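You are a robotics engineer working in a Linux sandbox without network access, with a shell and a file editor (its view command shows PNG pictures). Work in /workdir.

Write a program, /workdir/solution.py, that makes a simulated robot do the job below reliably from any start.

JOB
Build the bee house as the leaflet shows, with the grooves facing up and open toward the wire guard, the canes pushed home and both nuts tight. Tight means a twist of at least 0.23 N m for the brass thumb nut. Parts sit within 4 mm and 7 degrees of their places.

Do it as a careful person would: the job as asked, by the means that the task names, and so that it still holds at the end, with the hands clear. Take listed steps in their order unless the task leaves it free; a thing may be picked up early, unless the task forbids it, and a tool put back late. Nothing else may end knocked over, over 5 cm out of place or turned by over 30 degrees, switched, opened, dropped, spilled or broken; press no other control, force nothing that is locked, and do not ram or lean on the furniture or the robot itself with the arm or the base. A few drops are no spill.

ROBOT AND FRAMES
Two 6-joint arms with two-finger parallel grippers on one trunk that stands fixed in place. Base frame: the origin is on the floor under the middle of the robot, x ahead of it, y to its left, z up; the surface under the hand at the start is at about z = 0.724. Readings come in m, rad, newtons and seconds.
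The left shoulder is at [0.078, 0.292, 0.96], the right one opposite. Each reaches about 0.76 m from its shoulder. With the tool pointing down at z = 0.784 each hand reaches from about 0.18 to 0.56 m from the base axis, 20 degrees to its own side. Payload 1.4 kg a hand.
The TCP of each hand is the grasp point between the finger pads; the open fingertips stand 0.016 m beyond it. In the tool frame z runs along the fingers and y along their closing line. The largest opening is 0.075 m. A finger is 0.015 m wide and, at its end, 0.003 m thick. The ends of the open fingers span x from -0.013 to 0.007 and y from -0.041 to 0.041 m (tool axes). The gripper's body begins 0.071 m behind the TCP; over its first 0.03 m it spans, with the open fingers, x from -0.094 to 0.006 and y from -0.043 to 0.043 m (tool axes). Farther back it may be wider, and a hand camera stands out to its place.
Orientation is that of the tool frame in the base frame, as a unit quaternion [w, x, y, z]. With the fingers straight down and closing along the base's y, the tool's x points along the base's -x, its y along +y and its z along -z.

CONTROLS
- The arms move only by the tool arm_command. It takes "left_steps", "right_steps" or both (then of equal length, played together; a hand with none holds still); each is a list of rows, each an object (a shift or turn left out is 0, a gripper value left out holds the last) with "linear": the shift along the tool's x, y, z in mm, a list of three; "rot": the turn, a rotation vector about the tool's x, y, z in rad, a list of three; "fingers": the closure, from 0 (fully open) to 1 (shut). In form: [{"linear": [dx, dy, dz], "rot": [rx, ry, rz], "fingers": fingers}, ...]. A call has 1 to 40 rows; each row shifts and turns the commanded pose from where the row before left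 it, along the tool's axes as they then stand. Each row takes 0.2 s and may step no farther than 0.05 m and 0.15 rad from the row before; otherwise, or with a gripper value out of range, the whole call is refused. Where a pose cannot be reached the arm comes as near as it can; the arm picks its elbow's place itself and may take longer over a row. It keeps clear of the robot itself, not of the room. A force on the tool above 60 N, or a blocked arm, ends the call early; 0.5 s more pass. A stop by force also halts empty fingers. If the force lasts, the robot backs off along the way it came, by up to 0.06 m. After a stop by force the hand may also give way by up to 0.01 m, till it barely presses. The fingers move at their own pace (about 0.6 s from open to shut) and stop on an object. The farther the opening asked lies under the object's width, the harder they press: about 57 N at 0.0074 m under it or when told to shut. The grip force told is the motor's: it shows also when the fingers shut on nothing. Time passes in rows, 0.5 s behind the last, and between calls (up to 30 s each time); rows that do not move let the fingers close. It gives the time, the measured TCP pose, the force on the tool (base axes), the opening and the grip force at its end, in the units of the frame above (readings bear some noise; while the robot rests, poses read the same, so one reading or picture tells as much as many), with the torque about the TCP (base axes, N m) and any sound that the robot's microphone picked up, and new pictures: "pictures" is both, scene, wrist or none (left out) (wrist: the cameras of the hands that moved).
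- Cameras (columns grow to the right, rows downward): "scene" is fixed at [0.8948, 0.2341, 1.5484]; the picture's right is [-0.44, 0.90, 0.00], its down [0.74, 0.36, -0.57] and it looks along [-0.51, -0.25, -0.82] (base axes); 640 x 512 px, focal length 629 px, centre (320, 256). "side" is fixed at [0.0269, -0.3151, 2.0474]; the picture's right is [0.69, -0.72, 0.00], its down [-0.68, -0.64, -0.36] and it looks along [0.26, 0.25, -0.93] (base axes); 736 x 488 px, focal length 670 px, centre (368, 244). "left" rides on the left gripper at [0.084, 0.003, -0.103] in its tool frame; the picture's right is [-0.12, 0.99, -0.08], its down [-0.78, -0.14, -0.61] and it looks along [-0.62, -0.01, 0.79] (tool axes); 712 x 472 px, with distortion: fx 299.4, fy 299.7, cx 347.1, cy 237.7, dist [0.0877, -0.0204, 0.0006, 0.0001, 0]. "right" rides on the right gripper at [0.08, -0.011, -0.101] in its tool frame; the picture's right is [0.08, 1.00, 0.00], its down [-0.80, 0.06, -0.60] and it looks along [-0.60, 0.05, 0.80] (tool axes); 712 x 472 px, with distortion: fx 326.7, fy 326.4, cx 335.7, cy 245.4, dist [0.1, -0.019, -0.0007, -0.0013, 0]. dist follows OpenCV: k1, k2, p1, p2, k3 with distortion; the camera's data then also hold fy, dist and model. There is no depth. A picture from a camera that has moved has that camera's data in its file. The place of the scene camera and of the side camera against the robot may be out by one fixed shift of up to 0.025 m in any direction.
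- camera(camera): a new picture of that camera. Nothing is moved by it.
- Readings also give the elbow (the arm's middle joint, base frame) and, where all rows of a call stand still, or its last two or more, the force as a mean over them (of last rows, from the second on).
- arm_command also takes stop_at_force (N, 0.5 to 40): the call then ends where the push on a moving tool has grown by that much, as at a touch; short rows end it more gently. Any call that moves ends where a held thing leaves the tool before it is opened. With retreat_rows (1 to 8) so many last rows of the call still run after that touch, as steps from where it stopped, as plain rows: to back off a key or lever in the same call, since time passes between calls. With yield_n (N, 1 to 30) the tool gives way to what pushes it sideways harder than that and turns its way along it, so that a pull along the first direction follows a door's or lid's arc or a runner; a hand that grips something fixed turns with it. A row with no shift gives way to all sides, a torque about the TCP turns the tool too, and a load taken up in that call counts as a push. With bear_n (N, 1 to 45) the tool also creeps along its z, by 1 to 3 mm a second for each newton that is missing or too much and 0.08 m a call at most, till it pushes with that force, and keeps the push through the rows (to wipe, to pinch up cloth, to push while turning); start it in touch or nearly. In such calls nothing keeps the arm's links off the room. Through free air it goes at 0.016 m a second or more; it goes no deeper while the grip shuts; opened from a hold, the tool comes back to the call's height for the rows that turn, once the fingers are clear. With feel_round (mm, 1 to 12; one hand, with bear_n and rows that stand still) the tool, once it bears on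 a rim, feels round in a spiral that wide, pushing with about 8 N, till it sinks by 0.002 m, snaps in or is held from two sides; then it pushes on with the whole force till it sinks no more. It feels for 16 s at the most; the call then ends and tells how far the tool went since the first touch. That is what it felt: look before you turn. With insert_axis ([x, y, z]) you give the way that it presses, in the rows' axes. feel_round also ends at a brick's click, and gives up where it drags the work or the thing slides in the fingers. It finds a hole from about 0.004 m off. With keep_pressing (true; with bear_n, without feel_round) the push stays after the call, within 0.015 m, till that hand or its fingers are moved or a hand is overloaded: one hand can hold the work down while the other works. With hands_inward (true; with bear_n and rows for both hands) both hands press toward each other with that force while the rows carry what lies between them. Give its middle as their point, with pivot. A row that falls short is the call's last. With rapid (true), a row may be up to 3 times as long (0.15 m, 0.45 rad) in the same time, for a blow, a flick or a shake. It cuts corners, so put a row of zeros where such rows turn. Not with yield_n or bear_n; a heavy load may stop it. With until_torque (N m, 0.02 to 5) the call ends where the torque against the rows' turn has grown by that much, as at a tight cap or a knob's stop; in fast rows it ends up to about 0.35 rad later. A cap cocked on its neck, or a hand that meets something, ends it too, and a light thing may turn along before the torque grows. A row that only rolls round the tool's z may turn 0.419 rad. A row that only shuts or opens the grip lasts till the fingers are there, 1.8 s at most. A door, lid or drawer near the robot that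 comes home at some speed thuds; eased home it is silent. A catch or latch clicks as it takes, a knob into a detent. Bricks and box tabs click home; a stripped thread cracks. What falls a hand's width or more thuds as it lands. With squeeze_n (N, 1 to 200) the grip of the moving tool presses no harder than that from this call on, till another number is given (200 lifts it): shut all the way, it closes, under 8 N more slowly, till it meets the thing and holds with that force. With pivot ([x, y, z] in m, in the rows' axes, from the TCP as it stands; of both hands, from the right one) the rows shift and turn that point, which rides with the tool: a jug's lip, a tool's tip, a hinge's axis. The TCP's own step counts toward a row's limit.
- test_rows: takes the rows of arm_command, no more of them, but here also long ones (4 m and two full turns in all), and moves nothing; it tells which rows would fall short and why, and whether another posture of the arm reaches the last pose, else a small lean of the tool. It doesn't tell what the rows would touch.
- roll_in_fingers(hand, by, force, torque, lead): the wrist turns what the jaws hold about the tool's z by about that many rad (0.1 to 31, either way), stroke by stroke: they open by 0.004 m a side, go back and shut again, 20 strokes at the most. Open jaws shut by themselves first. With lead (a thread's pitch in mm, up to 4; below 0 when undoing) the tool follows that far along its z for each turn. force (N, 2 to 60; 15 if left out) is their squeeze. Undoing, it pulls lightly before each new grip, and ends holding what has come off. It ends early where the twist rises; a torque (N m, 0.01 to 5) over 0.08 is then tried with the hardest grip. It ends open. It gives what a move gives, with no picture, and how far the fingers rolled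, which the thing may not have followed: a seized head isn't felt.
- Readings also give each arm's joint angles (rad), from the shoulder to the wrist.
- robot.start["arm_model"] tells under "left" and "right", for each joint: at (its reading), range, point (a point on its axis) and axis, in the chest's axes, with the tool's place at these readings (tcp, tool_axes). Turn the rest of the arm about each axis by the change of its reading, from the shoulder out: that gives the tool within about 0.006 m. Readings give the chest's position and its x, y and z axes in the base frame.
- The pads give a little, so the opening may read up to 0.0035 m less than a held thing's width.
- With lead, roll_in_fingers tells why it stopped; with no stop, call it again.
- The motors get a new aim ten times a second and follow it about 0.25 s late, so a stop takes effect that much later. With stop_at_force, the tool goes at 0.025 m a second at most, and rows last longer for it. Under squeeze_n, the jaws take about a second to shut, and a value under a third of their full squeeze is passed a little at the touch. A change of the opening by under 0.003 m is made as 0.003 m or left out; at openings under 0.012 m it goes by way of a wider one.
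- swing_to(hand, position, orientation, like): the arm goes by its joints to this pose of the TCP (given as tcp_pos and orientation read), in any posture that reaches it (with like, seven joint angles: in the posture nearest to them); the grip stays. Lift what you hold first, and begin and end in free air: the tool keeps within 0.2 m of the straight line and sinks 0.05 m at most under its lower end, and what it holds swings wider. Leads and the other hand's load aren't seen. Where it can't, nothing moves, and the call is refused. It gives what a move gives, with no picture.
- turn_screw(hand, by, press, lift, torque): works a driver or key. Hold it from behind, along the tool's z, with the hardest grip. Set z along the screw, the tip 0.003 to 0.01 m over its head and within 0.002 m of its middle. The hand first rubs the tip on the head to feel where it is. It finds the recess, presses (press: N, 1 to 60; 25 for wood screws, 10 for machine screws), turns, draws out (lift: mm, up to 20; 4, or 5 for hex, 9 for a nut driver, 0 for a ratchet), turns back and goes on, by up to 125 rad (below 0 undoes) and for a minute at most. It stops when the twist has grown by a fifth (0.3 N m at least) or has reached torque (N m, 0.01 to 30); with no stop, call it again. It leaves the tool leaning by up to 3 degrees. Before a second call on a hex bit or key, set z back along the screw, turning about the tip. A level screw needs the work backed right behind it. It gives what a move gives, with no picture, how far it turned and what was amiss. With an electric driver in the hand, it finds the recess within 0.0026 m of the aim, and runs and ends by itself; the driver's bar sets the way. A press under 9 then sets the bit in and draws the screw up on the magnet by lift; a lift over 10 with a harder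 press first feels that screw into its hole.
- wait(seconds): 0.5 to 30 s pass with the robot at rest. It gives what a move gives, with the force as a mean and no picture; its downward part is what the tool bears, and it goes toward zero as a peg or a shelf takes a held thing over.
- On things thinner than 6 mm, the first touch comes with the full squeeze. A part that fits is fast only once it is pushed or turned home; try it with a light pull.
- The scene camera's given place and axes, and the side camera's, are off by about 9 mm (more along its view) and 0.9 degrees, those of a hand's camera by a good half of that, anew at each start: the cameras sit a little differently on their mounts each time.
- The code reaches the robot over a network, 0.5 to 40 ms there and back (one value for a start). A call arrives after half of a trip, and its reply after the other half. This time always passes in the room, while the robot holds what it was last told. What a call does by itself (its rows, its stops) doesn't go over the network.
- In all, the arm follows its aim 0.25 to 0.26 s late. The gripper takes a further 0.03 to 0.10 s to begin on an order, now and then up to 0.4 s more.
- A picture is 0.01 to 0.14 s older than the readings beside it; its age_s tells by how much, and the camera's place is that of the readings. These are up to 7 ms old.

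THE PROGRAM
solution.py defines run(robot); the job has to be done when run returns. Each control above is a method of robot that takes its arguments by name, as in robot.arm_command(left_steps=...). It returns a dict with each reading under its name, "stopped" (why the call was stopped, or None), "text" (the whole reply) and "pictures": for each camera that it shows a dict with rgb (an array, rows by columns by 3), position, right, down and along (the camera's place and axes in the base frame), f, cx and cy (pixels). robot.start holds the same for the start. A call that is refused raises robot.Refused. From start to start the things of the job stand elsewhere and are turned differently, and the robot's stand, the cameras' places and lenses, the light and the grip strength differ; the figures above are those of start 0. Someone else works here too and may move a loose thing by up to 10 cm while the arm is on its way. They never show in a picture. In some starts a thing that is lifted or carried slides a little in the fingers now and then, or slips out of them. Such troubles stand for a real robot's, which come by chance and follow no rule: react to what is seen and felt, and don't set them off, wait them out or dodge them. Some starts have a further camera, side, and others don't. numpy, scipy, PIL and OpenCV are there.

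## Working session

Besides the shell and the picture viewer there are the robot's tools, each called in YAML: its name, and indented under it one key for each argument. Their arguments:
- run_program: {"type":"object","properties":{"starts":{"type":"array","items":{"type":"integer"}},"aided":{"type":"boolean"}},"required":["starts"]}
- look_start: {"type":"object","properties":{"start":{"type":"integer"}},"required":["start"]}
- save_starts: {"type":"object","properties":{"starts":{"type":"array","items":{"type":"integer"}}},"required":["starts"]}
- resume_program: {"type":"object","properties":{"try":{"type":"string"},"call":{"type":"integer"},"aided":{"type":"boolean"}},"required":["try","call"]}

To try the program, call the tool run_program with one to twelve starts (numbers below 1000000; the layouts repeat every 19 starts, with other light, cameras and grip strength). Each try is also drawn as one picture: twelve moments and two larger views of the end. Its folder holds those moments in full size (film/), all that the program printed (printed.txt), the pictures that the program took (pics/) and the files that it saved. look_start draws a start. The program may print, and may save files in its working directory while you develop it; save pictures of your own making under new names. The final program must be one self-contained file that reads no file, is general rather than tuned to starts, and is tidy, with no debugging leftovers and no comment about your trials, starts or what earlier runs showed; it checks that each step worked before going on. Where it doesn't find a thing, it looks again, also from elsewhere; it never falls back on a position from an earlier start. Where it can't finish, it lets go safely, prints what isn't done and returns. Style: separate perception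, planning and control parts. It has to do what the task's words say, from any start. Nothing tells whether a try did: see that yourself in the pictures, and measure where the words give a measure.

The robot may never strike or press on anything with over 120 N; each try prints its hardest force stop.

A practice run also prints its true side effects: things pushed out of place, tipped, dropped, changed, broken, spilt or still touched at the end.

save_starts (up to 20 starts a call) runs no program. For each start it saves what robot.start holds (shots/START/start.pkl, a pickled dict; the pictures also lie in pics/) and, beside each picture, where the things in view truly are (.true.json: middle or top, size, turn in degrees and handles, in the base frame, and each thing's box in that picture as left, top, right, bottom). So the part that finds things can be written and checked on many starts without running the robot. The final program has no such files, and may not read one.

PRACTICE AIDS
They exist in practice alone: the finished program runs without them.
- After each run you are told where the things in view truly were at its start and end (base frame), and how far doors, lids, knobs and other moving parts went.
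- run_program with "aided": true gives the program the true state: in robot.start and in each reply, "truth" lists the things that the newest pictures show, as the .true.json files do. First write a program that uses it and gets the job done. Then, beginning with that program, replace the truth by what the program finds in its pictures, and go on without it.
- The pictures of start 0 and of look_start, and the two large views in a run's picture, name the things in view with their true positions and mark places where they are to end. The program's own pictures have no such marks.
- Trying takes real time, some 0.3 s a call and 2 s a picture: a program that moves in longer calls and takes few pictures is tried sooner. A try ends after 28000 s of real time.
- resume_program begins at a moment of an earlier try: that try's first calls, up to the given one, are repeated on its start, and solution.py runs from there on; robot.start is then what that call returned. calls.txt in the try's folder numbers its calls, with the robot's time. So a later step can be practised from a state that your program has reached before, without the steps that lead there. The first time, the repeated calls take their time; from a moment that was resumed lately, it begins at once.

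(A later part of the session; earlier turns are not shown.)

```bash
cd /workdir && ./tr 075_start186 | grep -v "worth\|trim" | awk '$1>=140 && $1<=225' | cut -c1-170 | head -120
```

```text
140     look r [-0.59 0.50 -0.05] *cack:0.87/129 *flor:0.90/169 daay:0.86/137 cack:0.88/111 roof:0.86/181
140    hover [-0.18 0.39 -1.3 0.17 -0.14 0.02] grasp [-19.4 0.21 21.5 0.66 9.8 0.40]
142    fed 0 -0.91 [-0.29 -0.07 0.00] [0.50 0.10 0.30]
144    fed 0 0.12 [-0.04 -0.14 0.00] [-0.10 0.50 0.00]
145    release -0.50 0.36 [-0.19 0.32 0.00] [-0.60 0.40 -0.30]
147     look r [-0.84 0.17 -0.42] *flor:0.88/227 *cack:0.91/132 cack:0.89/114 roof:0.86/170 shll:0.88/68
147    placed 0.91 [-0.60 -0.17 -0.03 -0.03 -0.08 -0.01]
147 clearing 0 0.02
147 clearing 0 0.02
147 floor path 4.26 [476.3 -127.8 -1.1 476.3 -127.8 -1.1 476.3 -127.8 -1.1 419.4 -129.3 -6.6] 16.00
147 stroke right [32.9 -34.5 76.9 -0.00 20.0 0.00] 36
148     look r [-0.02 0.23 -0.13] *flor:0.84/78 cack:0.83/110 cack:0.85/110 shll:0.79/44 wack:0.83/28
149    at grip [1.5 0.07 0.02]
150    width 44.50
151    dragged [3.4 0.10 -1.3] [0.00 0.00 0.00] [-11.7 0.30 -0.00]
152    dragged [2.9 -0.50 0.20] [-2.0 0.05 0.00] [-1.5 0.56 -0.00]
155     look r [0.00 0.23 -0.53] *flor:0.88/79 cack:0.90/110 cack:0.90/93 shll:0.87/76 loll:0.89/74
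155    floor [424.1 -130.7 726.6 -9.4 -0.04 0.05]
155 PLAN cane left 0.88 [487.5 219.7 172.7] [45.1 180.0 20.0]
156     look l [0.15 0.03 0.49] *cane:0.74/78 roof:0.80/370 nuut:0.80/60 cane:0.77/75 cane:0.68/52
157    at grip [1.4 0.61 0.51]
158    width 10.60
161     look l [1.1 0.25 -0.03] *cane:0.59/37 *flor:0.84/202 roof:0.78/293 wird:0.76/141 loll:0.76/107
161    hover [2.3 -0.10 1.8 0.69 3.2 0.02] grasp [-47.4 0.36 10.9 -0.13 16.5 -0.13]
163     look l [-0.51 -0.70 0.16] *cane:0.76/30 *flor:0.86/247 roof:0.77/324 wird:0.70/145 loll:0.71/114
163    fed 0 2.78 [0.00 -1.3 2.7] [-1.2 0.30 0.30]
164    release 40 46.96 [0.00 1.1 3.9] [-3.1 0.70 1.7]
166     look l [-5.8 0.07 0.15] *flor:0.81/336 *cane:0.49/43 roof:0.29/363 cack:0.82/98 wird:0.67/173
166    placed 0.49 [-35.0 -1.3 0.16 1.6 -0.95 0.01]
168     look r [-2.4 0.06 1.5] *flor:0.76/146 *cane:0.30/47 roof:0.76/293 cack:0.83/118 cack:0.75/22
168    placed 0.30 [-34.9 -1.9 -0.09 2.2 -0.63 0.02]
169     look r [-2.7 0.46 0.41] flor:0.85/343 roof:0.89/324 cack:0.79/121 wird:0.65/141 loll:0.61/96
170     look r [-0.52 -0.04 1.1] flor:0.79/354 roof:0.82/226 loll:0.78/140 wird:0.80/145 cack:0.76/108
170    candidate 0.80 112.10 26.10 [373.7 -73.8 812.0 -9.8 2.3 2.5]
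170    candidate 0.79 112.00 25.45 [373.8 -73.7 812.0 -10.3 2.6 -9.0]
170 detect fallen cane 26.10 [373.7 -73.8 812.0 -9.8 2.3 2.5] 726.84
170 SETBACK the cane has not stayed in its place
170 PLAN cane right -49.31 [373.7 -73.8 -9.8] [-43.6 -0.00 10.0]
171     look r [-1.6 0.72 0.57] *cane:0.76/63 flor:0.84/311 roof:0.80/350 loll:0.78/128 shll:0.86/122
172    at grip [0.38 -0.25 1.0]
173    width 10.60
175     look r [-0.29 -0.57 1.3] *cane:0.57/43 *flor:0.86/178 roof:0.78/297 loll:0.75/125 shll:0.83/119
175    hover [5.0 -2.3 5.0 0.45 2.0 -0.49] grasp [-43.9 0.23 9.9 -1.0 9.6 -0.16]
177     look r [-2.0 1.4 0.97] *cane:0.54/38 *flor:0.77/198 roof:0.81/294 shll:0.84/115 loll:0.75/110
177    fed 0 7.19 [0.00 4.9 -4.2] [-0.90 -0.50 0.00]
180     look r [-1.0 0.61 0.65] l [2.0 -1.4 0.51] *cane:0.39/90 *flor:0.64/384 roof:0.83/457 loll:0.75/133 shll:0.79/124
180    before [3.4 1.9 -5.2 0.11 3.6 0.88]
183     look r [-1.7 1.9 0.60] l [2.1 -1.1 0.59] *cane:0.33/78 *flor:0.73/384 roof:0.85/475 shll:0.84/120 loll:0.76/122
183    fed 1 5.44 [0.00 1.8 -4.1] [-0.70 0.00 -0.80]
184    release 40 51.08 [0.00 -0.94 -4.9] [-0.40 1.7 -0.80]
187     look r [-1.6 1.8 0.32] l [1.6 -0.40 0.31] *flor:0.69/515 *cane:0.24/78 roof:0.84/539 loll:0.75/186 shll:0.79/171
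187    placed 0.24 [-42.7 0.03 0.17 -0.07 0.61 0.00]
188     look r [-1.3 1.6 0.04] flor:0.62/267 roof:0.84/234 cack:0.33/111 cack:0.85/102 daay:0.51/27
189     look r [-0.72 0.72 -0.28] flor:0.72/356 cack:0.42/116 roof:0.85/152 cack:0.83/90 loll:0.87/69
190     look r [-0.20 0.15 0.54] flor:0.65/308 roof:0.85/331 cack:0.33/119 shll:0.88/123 cack:0.84/91
190 detect cane 0 []
191     look r [-0.99 0.71 -0.14] flor:0.67/299 cack:0.32/128 cack:0.86/99 roof:0.81/127 wack:0.70/69
191 detect cane 0 []
192     look r [-0.42 0.16 0.82] roof:0.74/199 flor:0.30/104 cack:0.25/47 nuut:0.76/47 nuut:0.80/45
192 detect cane 0 []
193     look l [0.18 -0.23 0.11] flor:0.75/161 roof:0.87/365 nuut:0.74/56 cack:0.60/52 cane:0.82/34
193 detect cane 0 []
195     look r [-1.3 0.47 -0.46] loll:0.88/109 shll:0.84/96 wird:0.84/126 wack:0.89/104 flor:0.91/78
195 detect cane 0 []
196     look l [-0.24 -0.80 -0.44] flor:0.76/218 roof:0.79/109 cack:0.54/73 cack:0.85/86 shll:0.84/59
196 detect cane 0 []
197     look r [0.34 -1.0 -0.39] cack:0.38/108 cack:0.78/87 roof:0.82/150 flor:0.62/66 cane:0.61/56
197 detect cane 0 []
198     look r [-0.85 -0.17 0.30] wird:0.77/156 loll:0.70/88 wack:0.79/98 shll:0.73/75 shll:0.81/67
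198 detect cane 0 []
199     look l [0.61 -1.0 0.59] roof:0.87/314 flor:0.72/290 cack:0.44/113 cack:0.83/92 loll:0.83/101
199 detect cane 0 []
200     look r [-0.20 -0.28 -0.89] wird:0.59/53 loll:0.76/37 shll:0.76/20 wack:0.76/21 shll:0.55/16
200 detect cane 0 []
201     look l [0.24 0.71 -0.42] cane:0.84/75 cane:0.80/67 nuut:0.82/49 cane:0.69/59 nuut:0.78/45
201    candidate 0.66 69.53 -1.70 [505.4 275.3 744.6 176.2 3.7 6.1]
201 detect cane 0 []
202     look l [-0.49 1.3 -0.08] roof:0.65/71 cane:0.82/74 cane:0.82/74 nuut:0.80/46 nuut:0.58/21
202 detect cane 0 []
203     look r [-0.59 -0.03 -0.67] wird:0.82/144 shll:0.87/80 shll:0.61/51 lend:0.91/84
203 detect cane 1 [0.72]
203 SETBACK the cane has not stayed in its place
203 PLAN cane left 2.44 [508.6 280.5 172.9] [45.1 180.0 20.0]
204     look l [-0.05 -0.96 0.28] *cane:0.83/78 roof:0.81/321 nuut:0.82/52 cane:0.70/77 cane:0.74/52
205    at grip [0.13 1.2 0.39]
206    width 10.60
208     look l [1.1 -0.13 0.25] *cane:0.77/38 *flor:0.76/217 roof:0.72/189 wird:0.77/133 wack:0.82/105
208    hover [2.7 0.31 1.1 0.30 0.49 -0.08] grasp [-46.1 0.29 11.0 0.24 19.4 -0.23]
210     look l [-0.12 -0.59 0.05] *cane:0.74/29 *flor:0.79/276 roof:0.74/170 wird:0.73/140 wack:0.81/112
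210    fed 0 -0.19 [0.00 -1.4 -0.43] [-1.3 1.0 0.10]
211    release 40 39.47 [0.00 0.50 -0.67] [-1.0 1.6 0.40]
213     look l [0.40 -0.27 -0.64] *flor:0.68/354 *cane:0.76/50 roof:0.82/181 wird:0.77/169 cack:0.35/105
213    placed 0.76 [-43.5 0.15 0.41 0.05 -0.80 0.00]
215     look r [-0.24 -0.30 0.69] *flor:0.66/261 *cane:0.75/50 cack:0.22/142 cack:0.85/115 roof:0.37/113
215    placed 0.75 [-43.2 -0.54 0.63 0.46 -0.62 0.01]
216     look r [-0.52 0.56 0.42] *flor:0.75/237 cack:0.88/140 cack:0.17/80 daay:0.41/17 paay:0.77/22
216    pushed [-0.94 1.2 -2.3] [-2.9 0.60 0.40]
217     look r [0.17 -0.75 0.30] *flor:0.71/238 *cane:0.49/25 cack:0.86/144 cack:0.27/119 paay:0.71/26
217    placed 0.49 [0.99 0.16 0.14 -0.29 0.83 0.00]
217 PLAN cane left 2.04 [496.2 185.4 172.8] [45.1 180.0 20.0]
218     look l [0.83 0.87 0.11] *cane:0.73/78 roof:0.83/370 cane:0.74/76 flor:0.84/117 nuut:0.60/10
219    at grip [0.17 -0.49 0.58]
220    width 10.80
223     look l [1.7 0.71 0.15] *cane:0.76/37 *flor:0.80/189 roof:0.77/295 wird:0.71/142 loll:0.74/113
223    hover [1.2 2.5 -1.4 0.29 -0.18 0.12] grasp [-46.9 0.24 11.6 0.22 19.6 0.19]
225     look l [-0.07 -0.30 0.07] *cane:0.71/31 *flor:0.82/214 roof:0.77/301 wird:0.70/146 loll:0.74/118
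225    fed 0 8.16 [0.00 3.9 -4.1] [-1.1 0.80 0.10]
```

```bash
cd /workdir && ./tr 075_start188 | grep -v "worth\|trim" | awk '$1>=170 && $1<=262' | cut -c1-170 | head -120
```

```text
170    release -0.50 0.85 [0.31 0.18 0.00] [0.70 -0.10 0.30]
172     look l [0.20 -0.92 0.44] *flor:0.88/94 *cack:0.88/110 cack:0.87/116 roof:0.76/39 shll:0.74/40
172    placed 0.88 [-0.24 0.23 0.03 0.45 0.01 -0.23]
172 clearing 0 0.05
172 clearing 0 0.02
172 floor path 1.04 [477.3 -54.6 -16.3 477.3 -54.6 -16.3 477.3 -54.6 -16.3 417.7 -31.6 -1.4] 16.00
172 stroke right [-39.1 -34.5 76.9 -0.00 20.0 0.00] 36
174     look r [0.25 -0.41 0.06] *flor:0.93/212 cack:0.90/131 shll:0.80/117 cack:0.85/86 loll:0.83/71
175    at grip [1.0 -0.25 0.16]
176    width 44.30
177    dragged [3.8 0.20 -1.8] [0.00 0.00 0.00] [-15.2 0.48 -0.00]
178    dragged [4.8 -0.10 -1.1] [-2.6 0.08 0.00] [-7.6 -0.03 -0.00]
179    dragged [5.4 0.70 -0.50] [-3.9 0.08 0.00] [-3.0 0.11 -0.00]
182     look r [-0.18 0.78 0.00] *flor:0.88/161 cack:0.85/131 cack:0.82/115 roof:0.85/262 shll:0.84/123
182    floor [426.9 -34.9 727.2 -5.0 -0.02 -0.05]
182 PLAN cane left 0.73 [502.0 267.5 170.8] [43.6 180.0 10.0]
183     look l [-0.05 -0.02 -0.05] *cane:0.78/85 roof:0.88/291 cane:0.67/85 nuut:0.75/56 cane:0.39/60
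184    at grip [1.6 -0.50 0.62]
185    width 10.50
188     look l [0.77 1.4 0.11] *cane:0.59/41 *flor:0.79/136 roof:0.83/285 loll:0.77/105 shll:0.88/98
188    hover [-1.2 1.2 -1.3 0.33 -1.5 0.16] grasp [-44.6 0.45 8.4 -0.30 11.1 0.08]
190     look l [-0.30 0.38 -0.16] *cane:0.67/38 *flor:0.82/191 roof:0.84/338 shll:0.86/116 loll:0.76/81
190    fed 0 1.81 [0.00 -0.28 -1.1] [-0.80 0.80 0.20]
191    release 40 43.21 [0.00 0.72 -0.83] [-0.70 0.30 -0.70]
193     look l [0.24 0.08 -0.50] *flor:0.89/302 *cane:0.77/50 roof:0.89/384 cack:0.80/83 shll:0.88/123
193    placed 0.77 [-42.7 0.57 0.26 -0.15 -1.4 -0.00]
195     look r [0.24 -0.92 0.06] *flor:0.84/90 *cane:0.73/51 roof:0.85/254 cack:0.82/83 paay:0.52/17
195    placed 0.73 [-42.3 0.21 0.13 0.57 -1.0 0.01]
196     look r [-1.3 0.11 0.50] *flor:0.80/120 cack:0.88/139 roof:0.82/160 paay:0.55/27 cack:0.64/12
196    pushed [-0.20 1.0 -1.6] [-2.8 -0.60 0.60]
197     look r [0.25 -1.2 -0.02] *flor:0.83/132 *cane:0.60/26 cack:0.88/133 roof:0.84/197 paay:0.52/27
197    placed 0.60 [0.51 -0.19 -0.06 0.11 -0.66 0.00]
197 PLAN cane left 0.76 [530.6 360.3 172.2] [43.6 180.0 10.0]
198     look l [-0.41 1.2 0.55] *cane:0.79/85 roof:0.85/157
199    at grip [0.47 -2.1 0.29]
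200    width 10.50
203     look l [0.95 0.91 -0.09] *cane:0.69/39 *flor:0.81/173 roof:0.82/333 loll:0.72/108 wack:0.82/82
203    hover [0.37 1.7 -1.6 -0.35 3.1 0.04] grasp [-44.9 0.76 12.6 -0.04 6.6 0.21]
205     look l [-0.98 -0.25 -0.26] *cane:0.63/38 *flor:0.82/188 roof:0.85/356 loll:0.73/95 shll:0.84/81
205    fed 0 11.26 [0.00 1.1 -1.6] [-2.1 0.50 0.20]
208     look l [0.52 1.2 -0.69] r [1.00 -0.56 1.2] *cane:0.70/86 *flor:0.88/493 cane:0.45/57 roof:0.83/429 loll:0.78/140
208    before [1.4 2.2 1.1 0.29 -0.17 -0.11]
211     look l [-1.5 -0.03 -0.04] r [0.90 -0.48 1.3] *cane:0.74/88 *flor:0.89/520 roof:0.85/424 loll:0.78/126 shll:0.86/157
211    fed 1 12.68 [0.00 -0.09 2.2] [-2.7 1.0 -0.20]
214     look l [-0.46 0.57 -0.38] r [1.0 -0.58 1.4] *cane:0.78/91 *flor:0.89/497 roof:0.84/420 loll:0.77/127 wack:0.86/79
214    before [0.68 -0.39 -0.27 -0.01 -0.04 -0.11]
217     look l [-0.50 0.35 -0.17] r [0.92 -0.53 1.4] *cane:0.82/80 *flor:0.89/521 roof:0.86/395 shll:0.86/164 loll:0.80/113
217    fed 2 0.58 [0.00 -1.1 -0.09] [-1.3 0.50 0.40]
218    release 40 40.60 [0.00 -0.21 -0.16] [-1.1 0.60 -0.10]
221     look l [-0.07 0.33 -0.85] r [1.2 -0.59 1.4] *flor:0.90/641 *cane:0.81/86 roof:0.87/482 loll:0.81/157 shll:0.87/201
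221    placed 0.81 [-40.9 -0.10 -0.30 0.02 -0.12 -0.00]
223     look l [0.68 1.1 -0.11] *flor:0.88/277 *cane:0.70/50 cack:0.86/133 cack:0.89/92 loll:0.79/128
223    placed 0.70 [-41.1 0.13 0.08 -0.10 -0.40 0.00]
224     look l [-0.59 -0.21 0.18] *flor:0.86/223 cane:0.50/52 cack:0.89/146 cack:0.81/86 paay:0.42/40
224    pushed [-0.30 -1.5 -2.9] [-1.2 0.70 0.50]
225     look l [1.0 0.84 0.05] *flor:0.83/234 *cane:0.41/26 cack:0.86/148 cack:0.83/115 paay:0.46/44
225    placed 0.41 [0.82 0.04 -0.01 0.08 -0.31 0.00]
225 PLAN cane left inf [590.8 -171.1 79.7] [-37.5 -0.00 -30.0]
225 PLAN cane right 18.10 [590.8 -171.1 79.7] [-46.5 180.0 -30.0]
226     look r [-0.95 -0.21 0.07] *cane:0.44/52 loll:0.62/59 shll:0.46/47 wack:0.69/55 shll:0.59/42
227     look r [-0.24 -0.20 0.32] *cane:0.38/52 loll:0.62/59 shll:0.51/47 wack:0.70/55 shll:0.62/44
228     look r [0.54 -0.96 0.06] wird:0.89/148 loll:0.92/125 flor:0.87/150 shll:0.82/76 cack:0.83/104
229     look r [0.29 -0.33 -0.11] roof:0.86/144 flor:0.85/71 cack:0.88/64 cack:0.87/52 cane:0.23/70
229 detect cane 1 [0.60 0.54]
229 SETBACK the cane has been moved
229 PLAN cane left inf [606.7 -163.0 84.5] [-37.5 -0.00 -30.0]
230     look r [0.47 0.75 0.31] flor:0.89/129 cack:0.90/107 loll:0.82/63 shll:0.86/59 roof:0.80/141
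231     look r [-0.09 0.57 0.27] loll:0.89/78 shll:0.87/52 flor:0.83/107 shll:0.82/62 cack:0.87/109
231    candidate 0.67 136.74 12.72 [602.6 -132.1 729.6 83.2 -1.1 4.1]
231    candidate 0.67 139.60 12.83 [601.5 -141.1 729.7 83.3 -1.2 -5.3]
231    candidate 0.66 141.75 11.76 [600.3 -150.5 730.0 83.1 -1.2 4.4]
231    candidate 0.67 133.23 13.04 [604.2 -120.8 729.0 83.5 -0.30 5.2]
231    candidate 0.67 138.02 12.75 [602.2 -135.6 729.5 83.1 -1.4 -1.5]
231    candidate 0.66 141.38 11.76 [600.7 -148.2 729.7 83.0 -1.2 10.3]
231 detect cane 0 []
232     look r [0.24 0.29 0.02] cane:0.44/54 wird:0.75/77 loll:0.89/79 flor:0.87/87 shll:0.88/43
232    candidate 0.67 208.84 15.75 [599.5 -156.2 730.0 83.5 -0.97 -2.9]
232    candidate 0.67 206.06 18.92 [600.1 -149.5 730.2 83.0 -1.3 7.6]
232    candidate 0.66 201.82 15.40 [590.7 -192.7 737.0 81.1 -4.2 -6.9]
232 detect fallen cane 18.92 [600.1 -149.5 730.2 83.0 -1.3 7.6] 727.29
232 SETBACK the cane is out of reach
232 PLAN cane left inf [600.1 -149.5 83.0] [-37.5 -0.00 -30.0]
233     look r [-0.07 0.34 -0.65] wird:0.88/160 shll:0.88/76 loll:0.88/105 shll:0.91/67 cack:0.88/94
234     look r [0.61 -0.68 0.21] shll:0.86/64 loll:0.86/56 cack:0.89/95 flor:0.85/81 cack:0.82/79
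234    candidate 0.67 132.32 12.29 [596.1 -159.2 733.5 84.2 0.81 -5.9]
234    candidate 0.68 121.32 12.58 [590.8 -192.8 735.5 84.8 1.1 2.8]
234    candidate 0.68 98.01 10.62 [600.8 -112.9 734.0 79.6 -3.9 9.1]
234 detect cane 0 []
235     look r [-0.11 -0.34 0.45] cane:0.44/64 wird:0.64/35 loll:0.56/15
235    candidate 0.70 195.14 22.00 [596.9 -150.4 733.7 84.5 1.1 4.7]
235    candidate 0.70 198.45 22.38 [595.9 -159.1 733.7 84.2 0.92 -5.8]
235    candidate 0.68 192.98 20.90 [596.3 -148.7 734.8 83.2 -0.60 10.6]
235    candidate 0.70 197.85 22.28 [596.5 -158.9 733.0 84.4 1.0 -0.99]
235    candidate 0.67 197.86 15.37 [594.3 -174.0 733.7 83.6 -0.07 -2.5]
235    candidate 0.69 198.27 21.58 [595.1 -160.0 734.7 84.0 0.28 10.6]
235    candidate 0.68 197.95 19.08 [593.5 -172.8 735.0 84.6 1.1 3.0]
235 detect fallen cane 22.38 [595.9 -159.1 733.7 84.2 0.92 -5.8] 727.29
235 SETBACK the cane is out of reach
235 PLAN cane left inf [595.9 -159.1 84.2] [-37.5 -0.00 -30.0]
236     look r [-0.06 0.66 -0.06] wird:0.86/179 shll:0.87/83 loll:0.87/103 shll:0.88/67 shll:0.86/64
237     look r [1.00 -0.06 1.0] wird:0.82/109 loll:0.87/70 shll:0.87/57 shll:0.81/52 shll:0.82/58
237 detect cane 0 []
238     look l [-1.1 -1.4 -0.18] flor:0.90/211 cack:0.87/129 cack:0.87/120 loll:0.83/128 shll:0.78/104
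238    candidate 0.67 41.48 -11.97 [429.3 -161.5 746.6 173.5 -2.2 -0.75]
238    candidate 0.67 44.57 -10.28 [442.5 -163.4 746.6 173.4 -2.0 -0.76]
238 detect cane 0 []
239     look r [-0.71 0.04 0.39] wird:0.82/135 shll:0.72/104 flor:0.82/142 wack:0.86/97 shll:0.89/80
239 detect cane 0 []
240     look l [0.34 -0.97 0.69] cane:0.47/63 roof:0.84/109 cack:0.80/53 flor:0.81/33 nuut:0.73/53
240 detect cane 0 []
241     look l [-0.39 -0.66 0.17] roof:0.88/364 flor:0.88/264 cack:0.86/97 cack:0.82/69 nuut:0.73/54
241 detect cane 0 []
242     look r [0.54 -0.71 0.89] flor:0.83/165 cack:0.71/21 roof:0.75/30 cane:0.52/24 cane:0.57/24
242 detect cane 0 []
244     look r [-0.22 0.33 -0.06] wack:0.85/37 shll:0.75/20
244 detect cane 0 []
246     look r [-0.50 -1.4 0.86] wird:0.67/114 shll:0.80/80 shll:0.69/70 wack:0.80/60 flor:0.48/47
246 detect cane 0 []
247     look l [-0.37 0.81 -0.41] flor:0.90/251 cack:0.87/72 cack:0.85/75 loll:0.77/86 wird:0.86/87
247 detect cane 0 []
```

```bash
cd /workdir && ./tr 075_start188 | grep -v "worth\|trim" | awk '$1<=8' | cut -c1-200 | head -60; cat ov
```

```text
8 detect floor 1 [0.89]
8 detect loaded wall rack 1 [0.82]
8 detect leaflet stand 1 [0.96]
8 detect roof 1 [0.89]
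8 detect pale tray 3 [0.87 0.86 0.78]
8 detect cane block 2 [0.91 0.91]
8 detect dark tray 3 [0.95 0.93 0.89]
8 detect cane 4 [0.76 0.68 0.67 0.66 0.66 0.66 0.65 0.65 0.65 0.62 0.61 0.61 0.61 0.60 0.57 0.57 0.57 0.56 0.53]
8 detect nut 2 [0.78 0.74]
8 mesh [0.27 0.63]
8 PLAN dark tray right 1.49 [308.5 -81.3 9.2] [-1.6 -0.00 10.0]

#!/bin/bash
# ov RUN scale name...   (o0013_l, k0013_left ...)
cd /workdir; rm -f tmp/a.png; python3 - "$@" <<'P'
import sys,glob,cv2,numpy as np,tools
d=sorted(glob.glob(f'runs/{sys.argv[1]}*'))[-1];ims=[]
for n in sys.argv[3:]:
    n,*crop=n.split(':');im=cv2.imread(f'{d}/{n}.jpg')
    if n[0]=='k': im=cv2.resize(im[::-1,::-1] if 'scene' not in n else im,None,fx=2,fy=2,interpolation=cv2.INTER_CUBIC)
    if crop: x0,y0,x1,y1=map(int,crop);im=im[y0:y1,x0:x1]
    ims.append(im)
sc=float(sys.argv[2]);tools.montage(ims,min(len(ims),max(1,int(1900/(ims[0].shape[1]*sc)))),'tmp/a.png',sc)
P
```

```bash
cd /workdir && cat src/40_room.py
```

```text
# =============================================================================
# Perception: the things on the table
# =============================================================================

KIT = {FLOOR: 1, LOADED_RACK: 1, STAND: 1, ROOF: 1, PALE_TRAY: 3, BLOCK: 2, DARK_TRAY: 3, CANE: 4, NUT: 2}
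FLAT_PARTS = (PALE_TRAY, DARK_TRAY, BLOCK, ROOF)
LOOK_ALIKE = {PALE_TRAY: DARK_TRAY, DARK_TRAY: PALE_TRAY}
# How far a thing may be from where it is thought to be (mm and degrees, in its own frame).
IN_HAND, NUT_IN_HAND = (2.5, 1.2, 2, 0.7, 3, 1), (1.5, 1.5, 2, 0.1, 0.1, 0.1)
SLID_IN_HAND, SWUNG_IN_HAND = (3, 1.2, 5, 0.7, 5, 1), (2.5, 0, 2.5, 0, 22, 0)
IN_SLOT, IN_SEAT = (0.7, 0.4, 0.5, 1.5, 0.4, 0.4), (0.5, 0.5, 0.5, 0.7, 0.7, 0.7)
ON_TABLE, ON_THREAD = (1.5, 1.5, 0.4, 0.2, 0.2, 1), (0.3, 0.3, 1.5, 0, 0, 0)
NUDGED, PUSHED = (3, 3, 0, 0, 0, 2), (8, 8, 0, 0, 0, 7)
TUMBLED, WEDGED = (3, 3, 3, 7, 7, 4), (5, 6, 6, 12, 5, 3)
CAMERA_SHIFT, CAMERA_DRIFT = (3, 3, 3, 0, 0, 0), (2, 2, 2, 0.5, 0.5, 0.5)


def view_worth(part, view, hiders):
    """How much of a part a view shows, and how closely."""
    edges = visible_edges(part, view, hiders)
    return np.sum(edges["length"] * edges["weight"] * (200 / norm(edges["point"] - view.eye)) ** 1.5)


def brightness(part, view):
    """How bright a part's middle line is against the whole picture."""
    line = transform(part.pose, np.outer(np.linspace(-0.9, 0.9, 21), X * part.shape.bounds[1, 0]))
    return np.median(sample(view.colours, view.project(line))[:, 0]) / np.median(view.colours[view.clear > 0, 0])


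def bore_evidence(block, view, hiders):
    """How strongly a view tells that a block's bores are in its front end rather than in its back."""
    evidence = 0.0
    for end in (-1, 1):
        grid = [(51 * end, y + dy, BORE_Z + dz) for y in (-BORE_Y, 0, BORE_Y) for dy in (-2, 0, 2) for dz in (0, 2, 4)]
        points = transform(block.pose, grid)
        sight = view.eye - points[13]
        size = 12 * view.focal * end * dot(sight, block.pose[:3, 0]) / dot(sight, sight)
        if size > 4 and view.shows(points, hiders).all():
            left, middle, right = sample(view.colours, view.project(points))[:, 0].reshape(3, -1).mean(1) + 5
            evidence -= end * min(size - 3, 9) * np.clip((0.8 - max(left, right) / middle) / 0.12, -1, 1)
    return evidence


def mesh_evidence(wall, views, hiders):
    """How much fine detail the views show on a wall's faces."""
    details = [np.zeros(1)]
    for view in views:
        side = np.sign(transform(inverse(wall.pose), view.eye)[1])
        points = transform(wall.pose, [(x, 4 * side, z) for x in range(-56, 57, 4) for z in range(30, 77, 3)])
        shown = view.shows(points, hiders) & (np.abs(unit(view.eye - points) @ wall.pose[:3, 1]) > 0.2)
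        details.append(norm(sample(edge_field(view.colours), view.project(points))[shown, :2]))
    return np.concatenate(details).mean()


class Room:
    """The table's height, the parts on it and the obstacles round them."""

    LOW, HIGH = np.array([120.0, -680.0]), np.array([840.0, 560.0])

    def __init__(self, views):
        self.table, self.parts, self.sightings, self.astray = 720.0, [], {}, set()
        calibration = Calibration(views)
        for shape in (FLOOR, LOADED_RACK, STAND, ROOF, PALE_TRAY, BLOCK, DARK_TRAY):
            right_end = min([self.HIGH[1]] + [part.middle[1] for part in self.parts if shape is STAND])
            self.detect(shape, views, KIT[shape], high=(self.HIGH[0], right_end))
            self.table = np.median([part.pose[2, 3] for part in self.parts] or [self.table])
        flat = [part for part in self.parts if part.shape is not STAND]
        if len(flat) >= 3:
            calibration.level([(part.pose[:3, 3], self.sightings[part]) for part in flat])
            self.table = calibration.table
        for part in self.parts:
            x, y, _, yaw = coordinates(part.pose)[:4]
            part.pose = pose(x, y, self.table, yaw)
            Fit([part], self.sightings[part], self.parts, {part: (3, 3, 1, 0.2, 0.2, 2)}, (3, 2, 1, 0.5))
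        for shape in (CANE, NUT):
            self.detect(shape, views, KIT[shape])
        self.resolve(self.parts, views)
        if canes := self.all(CANE):
            frame = pose(z=self.table, yaw=coordinates(canes[0].pose)[3])
            x, y, _ = np.median(transform(inverse(frame), [cane.middle for cane in canes]), 0)
            self.parts.append(Part(CANE_RACK, frame @ shift(x, y)))
        self.clutter = self.columns(calibration.points[np.bincount(calibration.point_of, calibration.misfit < 1) >= 3])

    def all(self, shape):
        return [part for part in self.parts if part.shape is shape]

    def loose(self, shape):
        return [part for part in self.all(shape) if part.parent not in self.all(FLOOR)]

    def family(self, part):
        return [other for other in self.parts if part in (other, other.parent)]

    def missing(self):
        """The shapes of which the kit has more than the room."""
        shapes = [LOADED_RACK if part.shape is WALL_RACK else part.shape for part in self.parts] + [STAND]
        return [shape for shape, count in KIT.items() if shapes.count(shape) < count]

    def hiders(self, part):
        return face_planes(solids_of(self.parts, part))

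    def resolve(self, parts, views):
        """Reads from the views what the outlines of newly found parts leave open."""
        for part in list(parts):
            if part.shape is BLOCK:
                self.orient(part, views)
            elif part.shape is LOADED_RACK:
                self.unload(part, views)

    def orient(self, block, views):
        """Turns a block's model round if the views so far show its bores at the other end."""
        block.direction_proof += sum(bore_evidence(block, view, self.hiders(block)) for view in views)
        if block.direction_proof < 0:
            block.local, block.direction_proof = block.local @ BLOCK.half_turn, -block.direction_proof

    def unload(self, rack, views):
        """Splits the loaded rack into the rack and its five walls."""
        rack.shape = WALL_RACK
        walls = [Part(shape, rack.pose @ shift(0, y, RACK_BOTTOM))
                 for y, shape in zip(RACK_SLOTS, itertools.cycle((SHORT_WALL, LONG_WALL)))]
        self.parts += walls
        for wall in walls:
            wall.attach(rack)
        trace("mesh", np.array([mesh_evidence(wall, views, self.hiders(wall)) for wall in walls[1::2]]))
        max(walls[1::2], key=lambda wall: mesh_evidence(wall, views, self.hiders(wall))).shape = GUARD

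    def columns(self, points):
        """Solids under the points that stand above the table and belong to no known part."""
        above = (points[:, 2] > self.table + 25) & (points[:, 2] < self.table + 400) & (points[:, 0] > 200)
        points = points[above & ~np.any([part.covers(points, 12) for part in self.parts], 0) & (points[:, 0] < 900)]
        points = points[(norm(points[:, None] - points) < 60).sum(1) >= 3]
        cells = np.round(points[:, :2] / [30, 120])
        groups = [points[(cells == cell).all(1)] for cell in np.unique(cells, axis=0)]
        return np.reshape([corners((*group.min(0)[:2] - (3, 30), self.table), group.max(0) + (40, 30, 10))
                           for group in groups], (-1, 8, 3))

    def detect(self, shape, views, count, low=LOW, high=HIGH):
        """Searches the views for so many more parts of a shape; they join the room."""
        height = self.table + (CANE_HEIGHT - 2 if shape is CANE else 0)
        known = [part for part in self.parts if part.shape is not CANE_RACK]
        hiders, qualities, tries = face_planes(solids_of(known)), {}, 0
        for x, y, yaw, _ in EdgeMap(views, height + shape.level, low, high).search(shape):
            sure = [part for part, quality in qualities.items() if quality > 0.68]
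            if len(sure) == count or tries > 2 * count + 3:
                break
            guess = Part(shape, pose(x, y, height, yaw))
            if not guess.overlaps(known + sure):
                best = sorted(views, key=lambda view: -view_worth(guess, view, hiders))[:5]
                quality, part = self.identify(guess, best)
                # The gaps between planks have the outline of a cane; they are many, but dark.
                tries += 0.1 if shape is CANE else 1
                if shape is CANE:
                    quality *= min(1.0, brightness(part, best[0]) / 1.15) ** 2
                if part.shape is shape and quality > (0.66 if shape in FLAT_PARTS else 0.53):
                    qualities[part], self.sightings[part] = quality, best
        found = []
        for part in sorted(qualities, key=qualities.get, reverse=True):
            if len(found) < count and not part.overlaps(found):
                found.append(part)
        self.parts += found
        trace("detect", shape.name, len(found), np.array(sorted(qualities.values())[::-1]))
        return found

    def vacant(self, points):
        """Which points lie outside all known parts."""
        planes = face_planes(solids_of(self.parts))
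        return ((planes[..., :3] @ np.reshape(points, (-1, 3)).T + planes[..., 3:]).max(1) > 2).all(0)

    def outlines(self, shape, views, ground, low, high):
        """Poses in which, by its outline, a part may lie on any face at some height or lean on other things there."""
        for face, rest in enumerate(shape.rests):
            outline, lifts = (lying(shape, rest), [0]) if face else (shape, [0, 8, 16, 24])
            places = [(score, pose(x, y, height, yaw)) for height in ground + np.array(lifts)
                      for x, y, yaw, score in EdgeMap(views, height + outline.level, low, high).search(outline)[:40]]
            frames = np.reshape([frame for _, frame in sorted(places, key=lambda place: -place[0])], (-1, 4, 4))
            frames = frames[self.vacant(transform(frames @ rest, shape.bounds.mean(0)))][:2 * len(lifts) + 1]
            for turn in [np.eye(4)] + [shape.half_turn] * (outline.symmetry == 1):
                yield from frames @ turn @ rest

    def detect_fallen(self, shape, views, low, high, guesses, slanted):
        """Searches some views for one more part: at some guesses, on the table and on the house, if need be also slanted."""
        guesses, evidence = [*guesses, *self.outlines(shape, views, self.table, low, high)], {}
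        for floor in self.all(FLOOR):
            if norm(floor.middle[:2] - (low + high) / 2) < 150:
                top = max(part.pose[2, 3] + part.shape.level for part in self.family(floor))
                guesses += self.outlines(shape, views, top, floor.middle[:2] - 75, floor.middle[:2] + 75)
        middle = shift(*shape.bounds.mean(0))
        slants = pose(tilt=np.array([0, -20, 20, 0, 0]), lean=np.array([0, 0, 0, -35, 35]))[:5 if slanted else 1]
        for frame, slant in itertools.product(guesses, slants):
            part = Part(shape, frame @ middle @ slant @ inverse(middle))
            seek(part, [part], views, self.parts, WEDGED if slanted else TUMBLED, frame @ middle)
            fit = Fit([part], views, self.parts, {part: TUMBLED}, (3, 2, 1, 0.5))
            if fit.quality(part) > 1.1 * shape.luck and self.vacant(part.middle) and part.solids[..., 2].min() > self.table - 3.5:
                near = [other for other in self.parts if other.covers(part.middle, 60)]
                gain = self.support(near + [part], views) - self.support(near, views)
                evidence[part] = min(gain, self.support([part], views))
                trace("   candidate", fit.quality(part), fit.seen[part], evidence[part], coordinates(part.pose))
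        found = [part for part in sorted(evidence, key=evidence.get)[-1:] if evidence[part] > norm(shape.bounds[1]) / 3]
        for part in found:
            x, y, z, yaw = coordinates(part.pose)[:4]
            trace("detect fallen", shape.name, evidence[part], coordinates(part.pose), self.table)
            if part.pose[2, 2] > 0.9993 and abs(z - self.table) < 2.5:
                part.pose = pose(x, y, (z + self.table) / 2, yaw)
        self.parts += found
        return found

    def support(self, parts, views):
        """How many more of the edges of some parts the views confirm than they would by chance."""
        fit = Fit(parts, views, self.parts + parts, {views[0]: np.full(6, 0.01)}, (0.5,))
        return sum(fit.found[part] - part.shape.luck * fit.seen[part] for part in parts)

    def identify(self, guess, views):
        """The best fit near a guess, also turned round or of the shape that looks alike, with its quality."""
        shapes = [guess.shape] + ([LOOK_ALIKE[guess.shape]] if guess.shape in LOOK_ALIKE else [])
        turns = [np.eye(4)] + [guess.shape.half_turn] * (guess.shape.symmetry == 1 and guess.shape not in (BLOCK, STAND))
        parts = [Part(shape, guess.pose @ turn) for shape in shapes for turn in turns]
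        fits = [Fit([part], views, self.parts, {part: (5, 5, 4, 0.6, 0.6, 3)}, (5, 3, 2, 1, 0.5)) for part in parts]
        return max(((fit.quality(part), part) for fit, part in zip(fits, parts)), key=lambda pair: pair[0])

    def looseness(self, part):
        if part.parent in self.parts:
            return IN_SLOT if part.shape in WALLS else IN_SEAT
        if part.parent:
            return NUT_IN_HAND if part.shape is NUT else IN_HAND
        return ON_TABLE

    def base(self, part):
        return part.parent if part.parent in self.parts else part

    def observe(self, views, doubts):
        """Brings fresh views and the parts in them into agreement; some parts may be farther off, by their doubts.

        A thing on the table that the views do not confirm keeps its pose, and is sought more widely next time.
        """
        priors = {item: item.local for item in self.parts + views}
        held = [part for part in self.parts if part.parent in views]
        resting = [part for part in self.parts if not self.base(part).parent and part.shape is not CANE_RACK]
        shown, sighted = [], []
        for view in views:
            worth = {part: view_worth(part, view, self.hiders(part)) for part in resting}
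            best = [part for part in sorted(worth, key=worth.get, reverse=True)[:7] if worth[part] > 25]
            marks = [part for part in best if self.base(part) not in self.astray]
            witnessed = len(views) > 1 and any(part.parent is view for part in held)
            trace("    worth", sum(map(worth.get, marks)))
            if sum(map(worth.get, marks)) > (650 if witnessed else 150):
                seek(view, marks, [view], self.parts, CAMERA_SHIFT)
                sighted.append(view)
            shown += best
        doubts = ({part: self.looseness(part) for part in held} | doubts
                  | {part: PUSHED for part in map(self.base, shown) if part in self.astray})
        for part, spreads in doubts.items():
            family = [part] + [child for child in shown if child.parent is part]
            if spreads is SLID_IN_HAND:
                pads = part.parent.pose @ inverse(part.parent.arm.mount()) @ shift(z=9)
                seek(part, family, views, self.parts, SWUNG_IN_HAND, pads)
                priors[part] = part.local
            placed_by_witness = part in held and sighted and part.parent not in sighted
            seek(part, family, [part.parent] if placed_by_witness else sighted or views, self.parts, spreads)
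            if placed_by_witness:
                seek(part.parent, family, sighted, self.parts, CAMERA_SHIFT)
        parts = list(dict.fromkeys([*doubts, *shown]))
        bases = list(dict.fromkeys(map(self.base, parts)))
        spreads = {part: np.maximum(self.looseness(part), doubts.get(part, 0)) for part in parts + bases}
        fit = Fit(parts, views, self.parts, spreads | dict.fromkeys(views, CAMERA_DRIFT), (2.5, 1.5, 1, 0.5, 0.5), priors)
        unconfirmed = {part for part in bases if not part.parent and fit.quality(part, unseen=1.0) < 0.5}
        self.astray = self.astray - set(bases) | unconfirmed
        for part in spreads:
            if self.base(part) in unconfirmed:
                part.local = priors[part]
            elif part in self.loose(BLOCK) and fit.quality(part) > 0.6:
                self.orient(part, views)
        return fit
```

```bash
cd /workdir && ./ov 075_start188 0.62 o0226_r o0232_r o0183_l o0198_l
```

```text
(no output)
```

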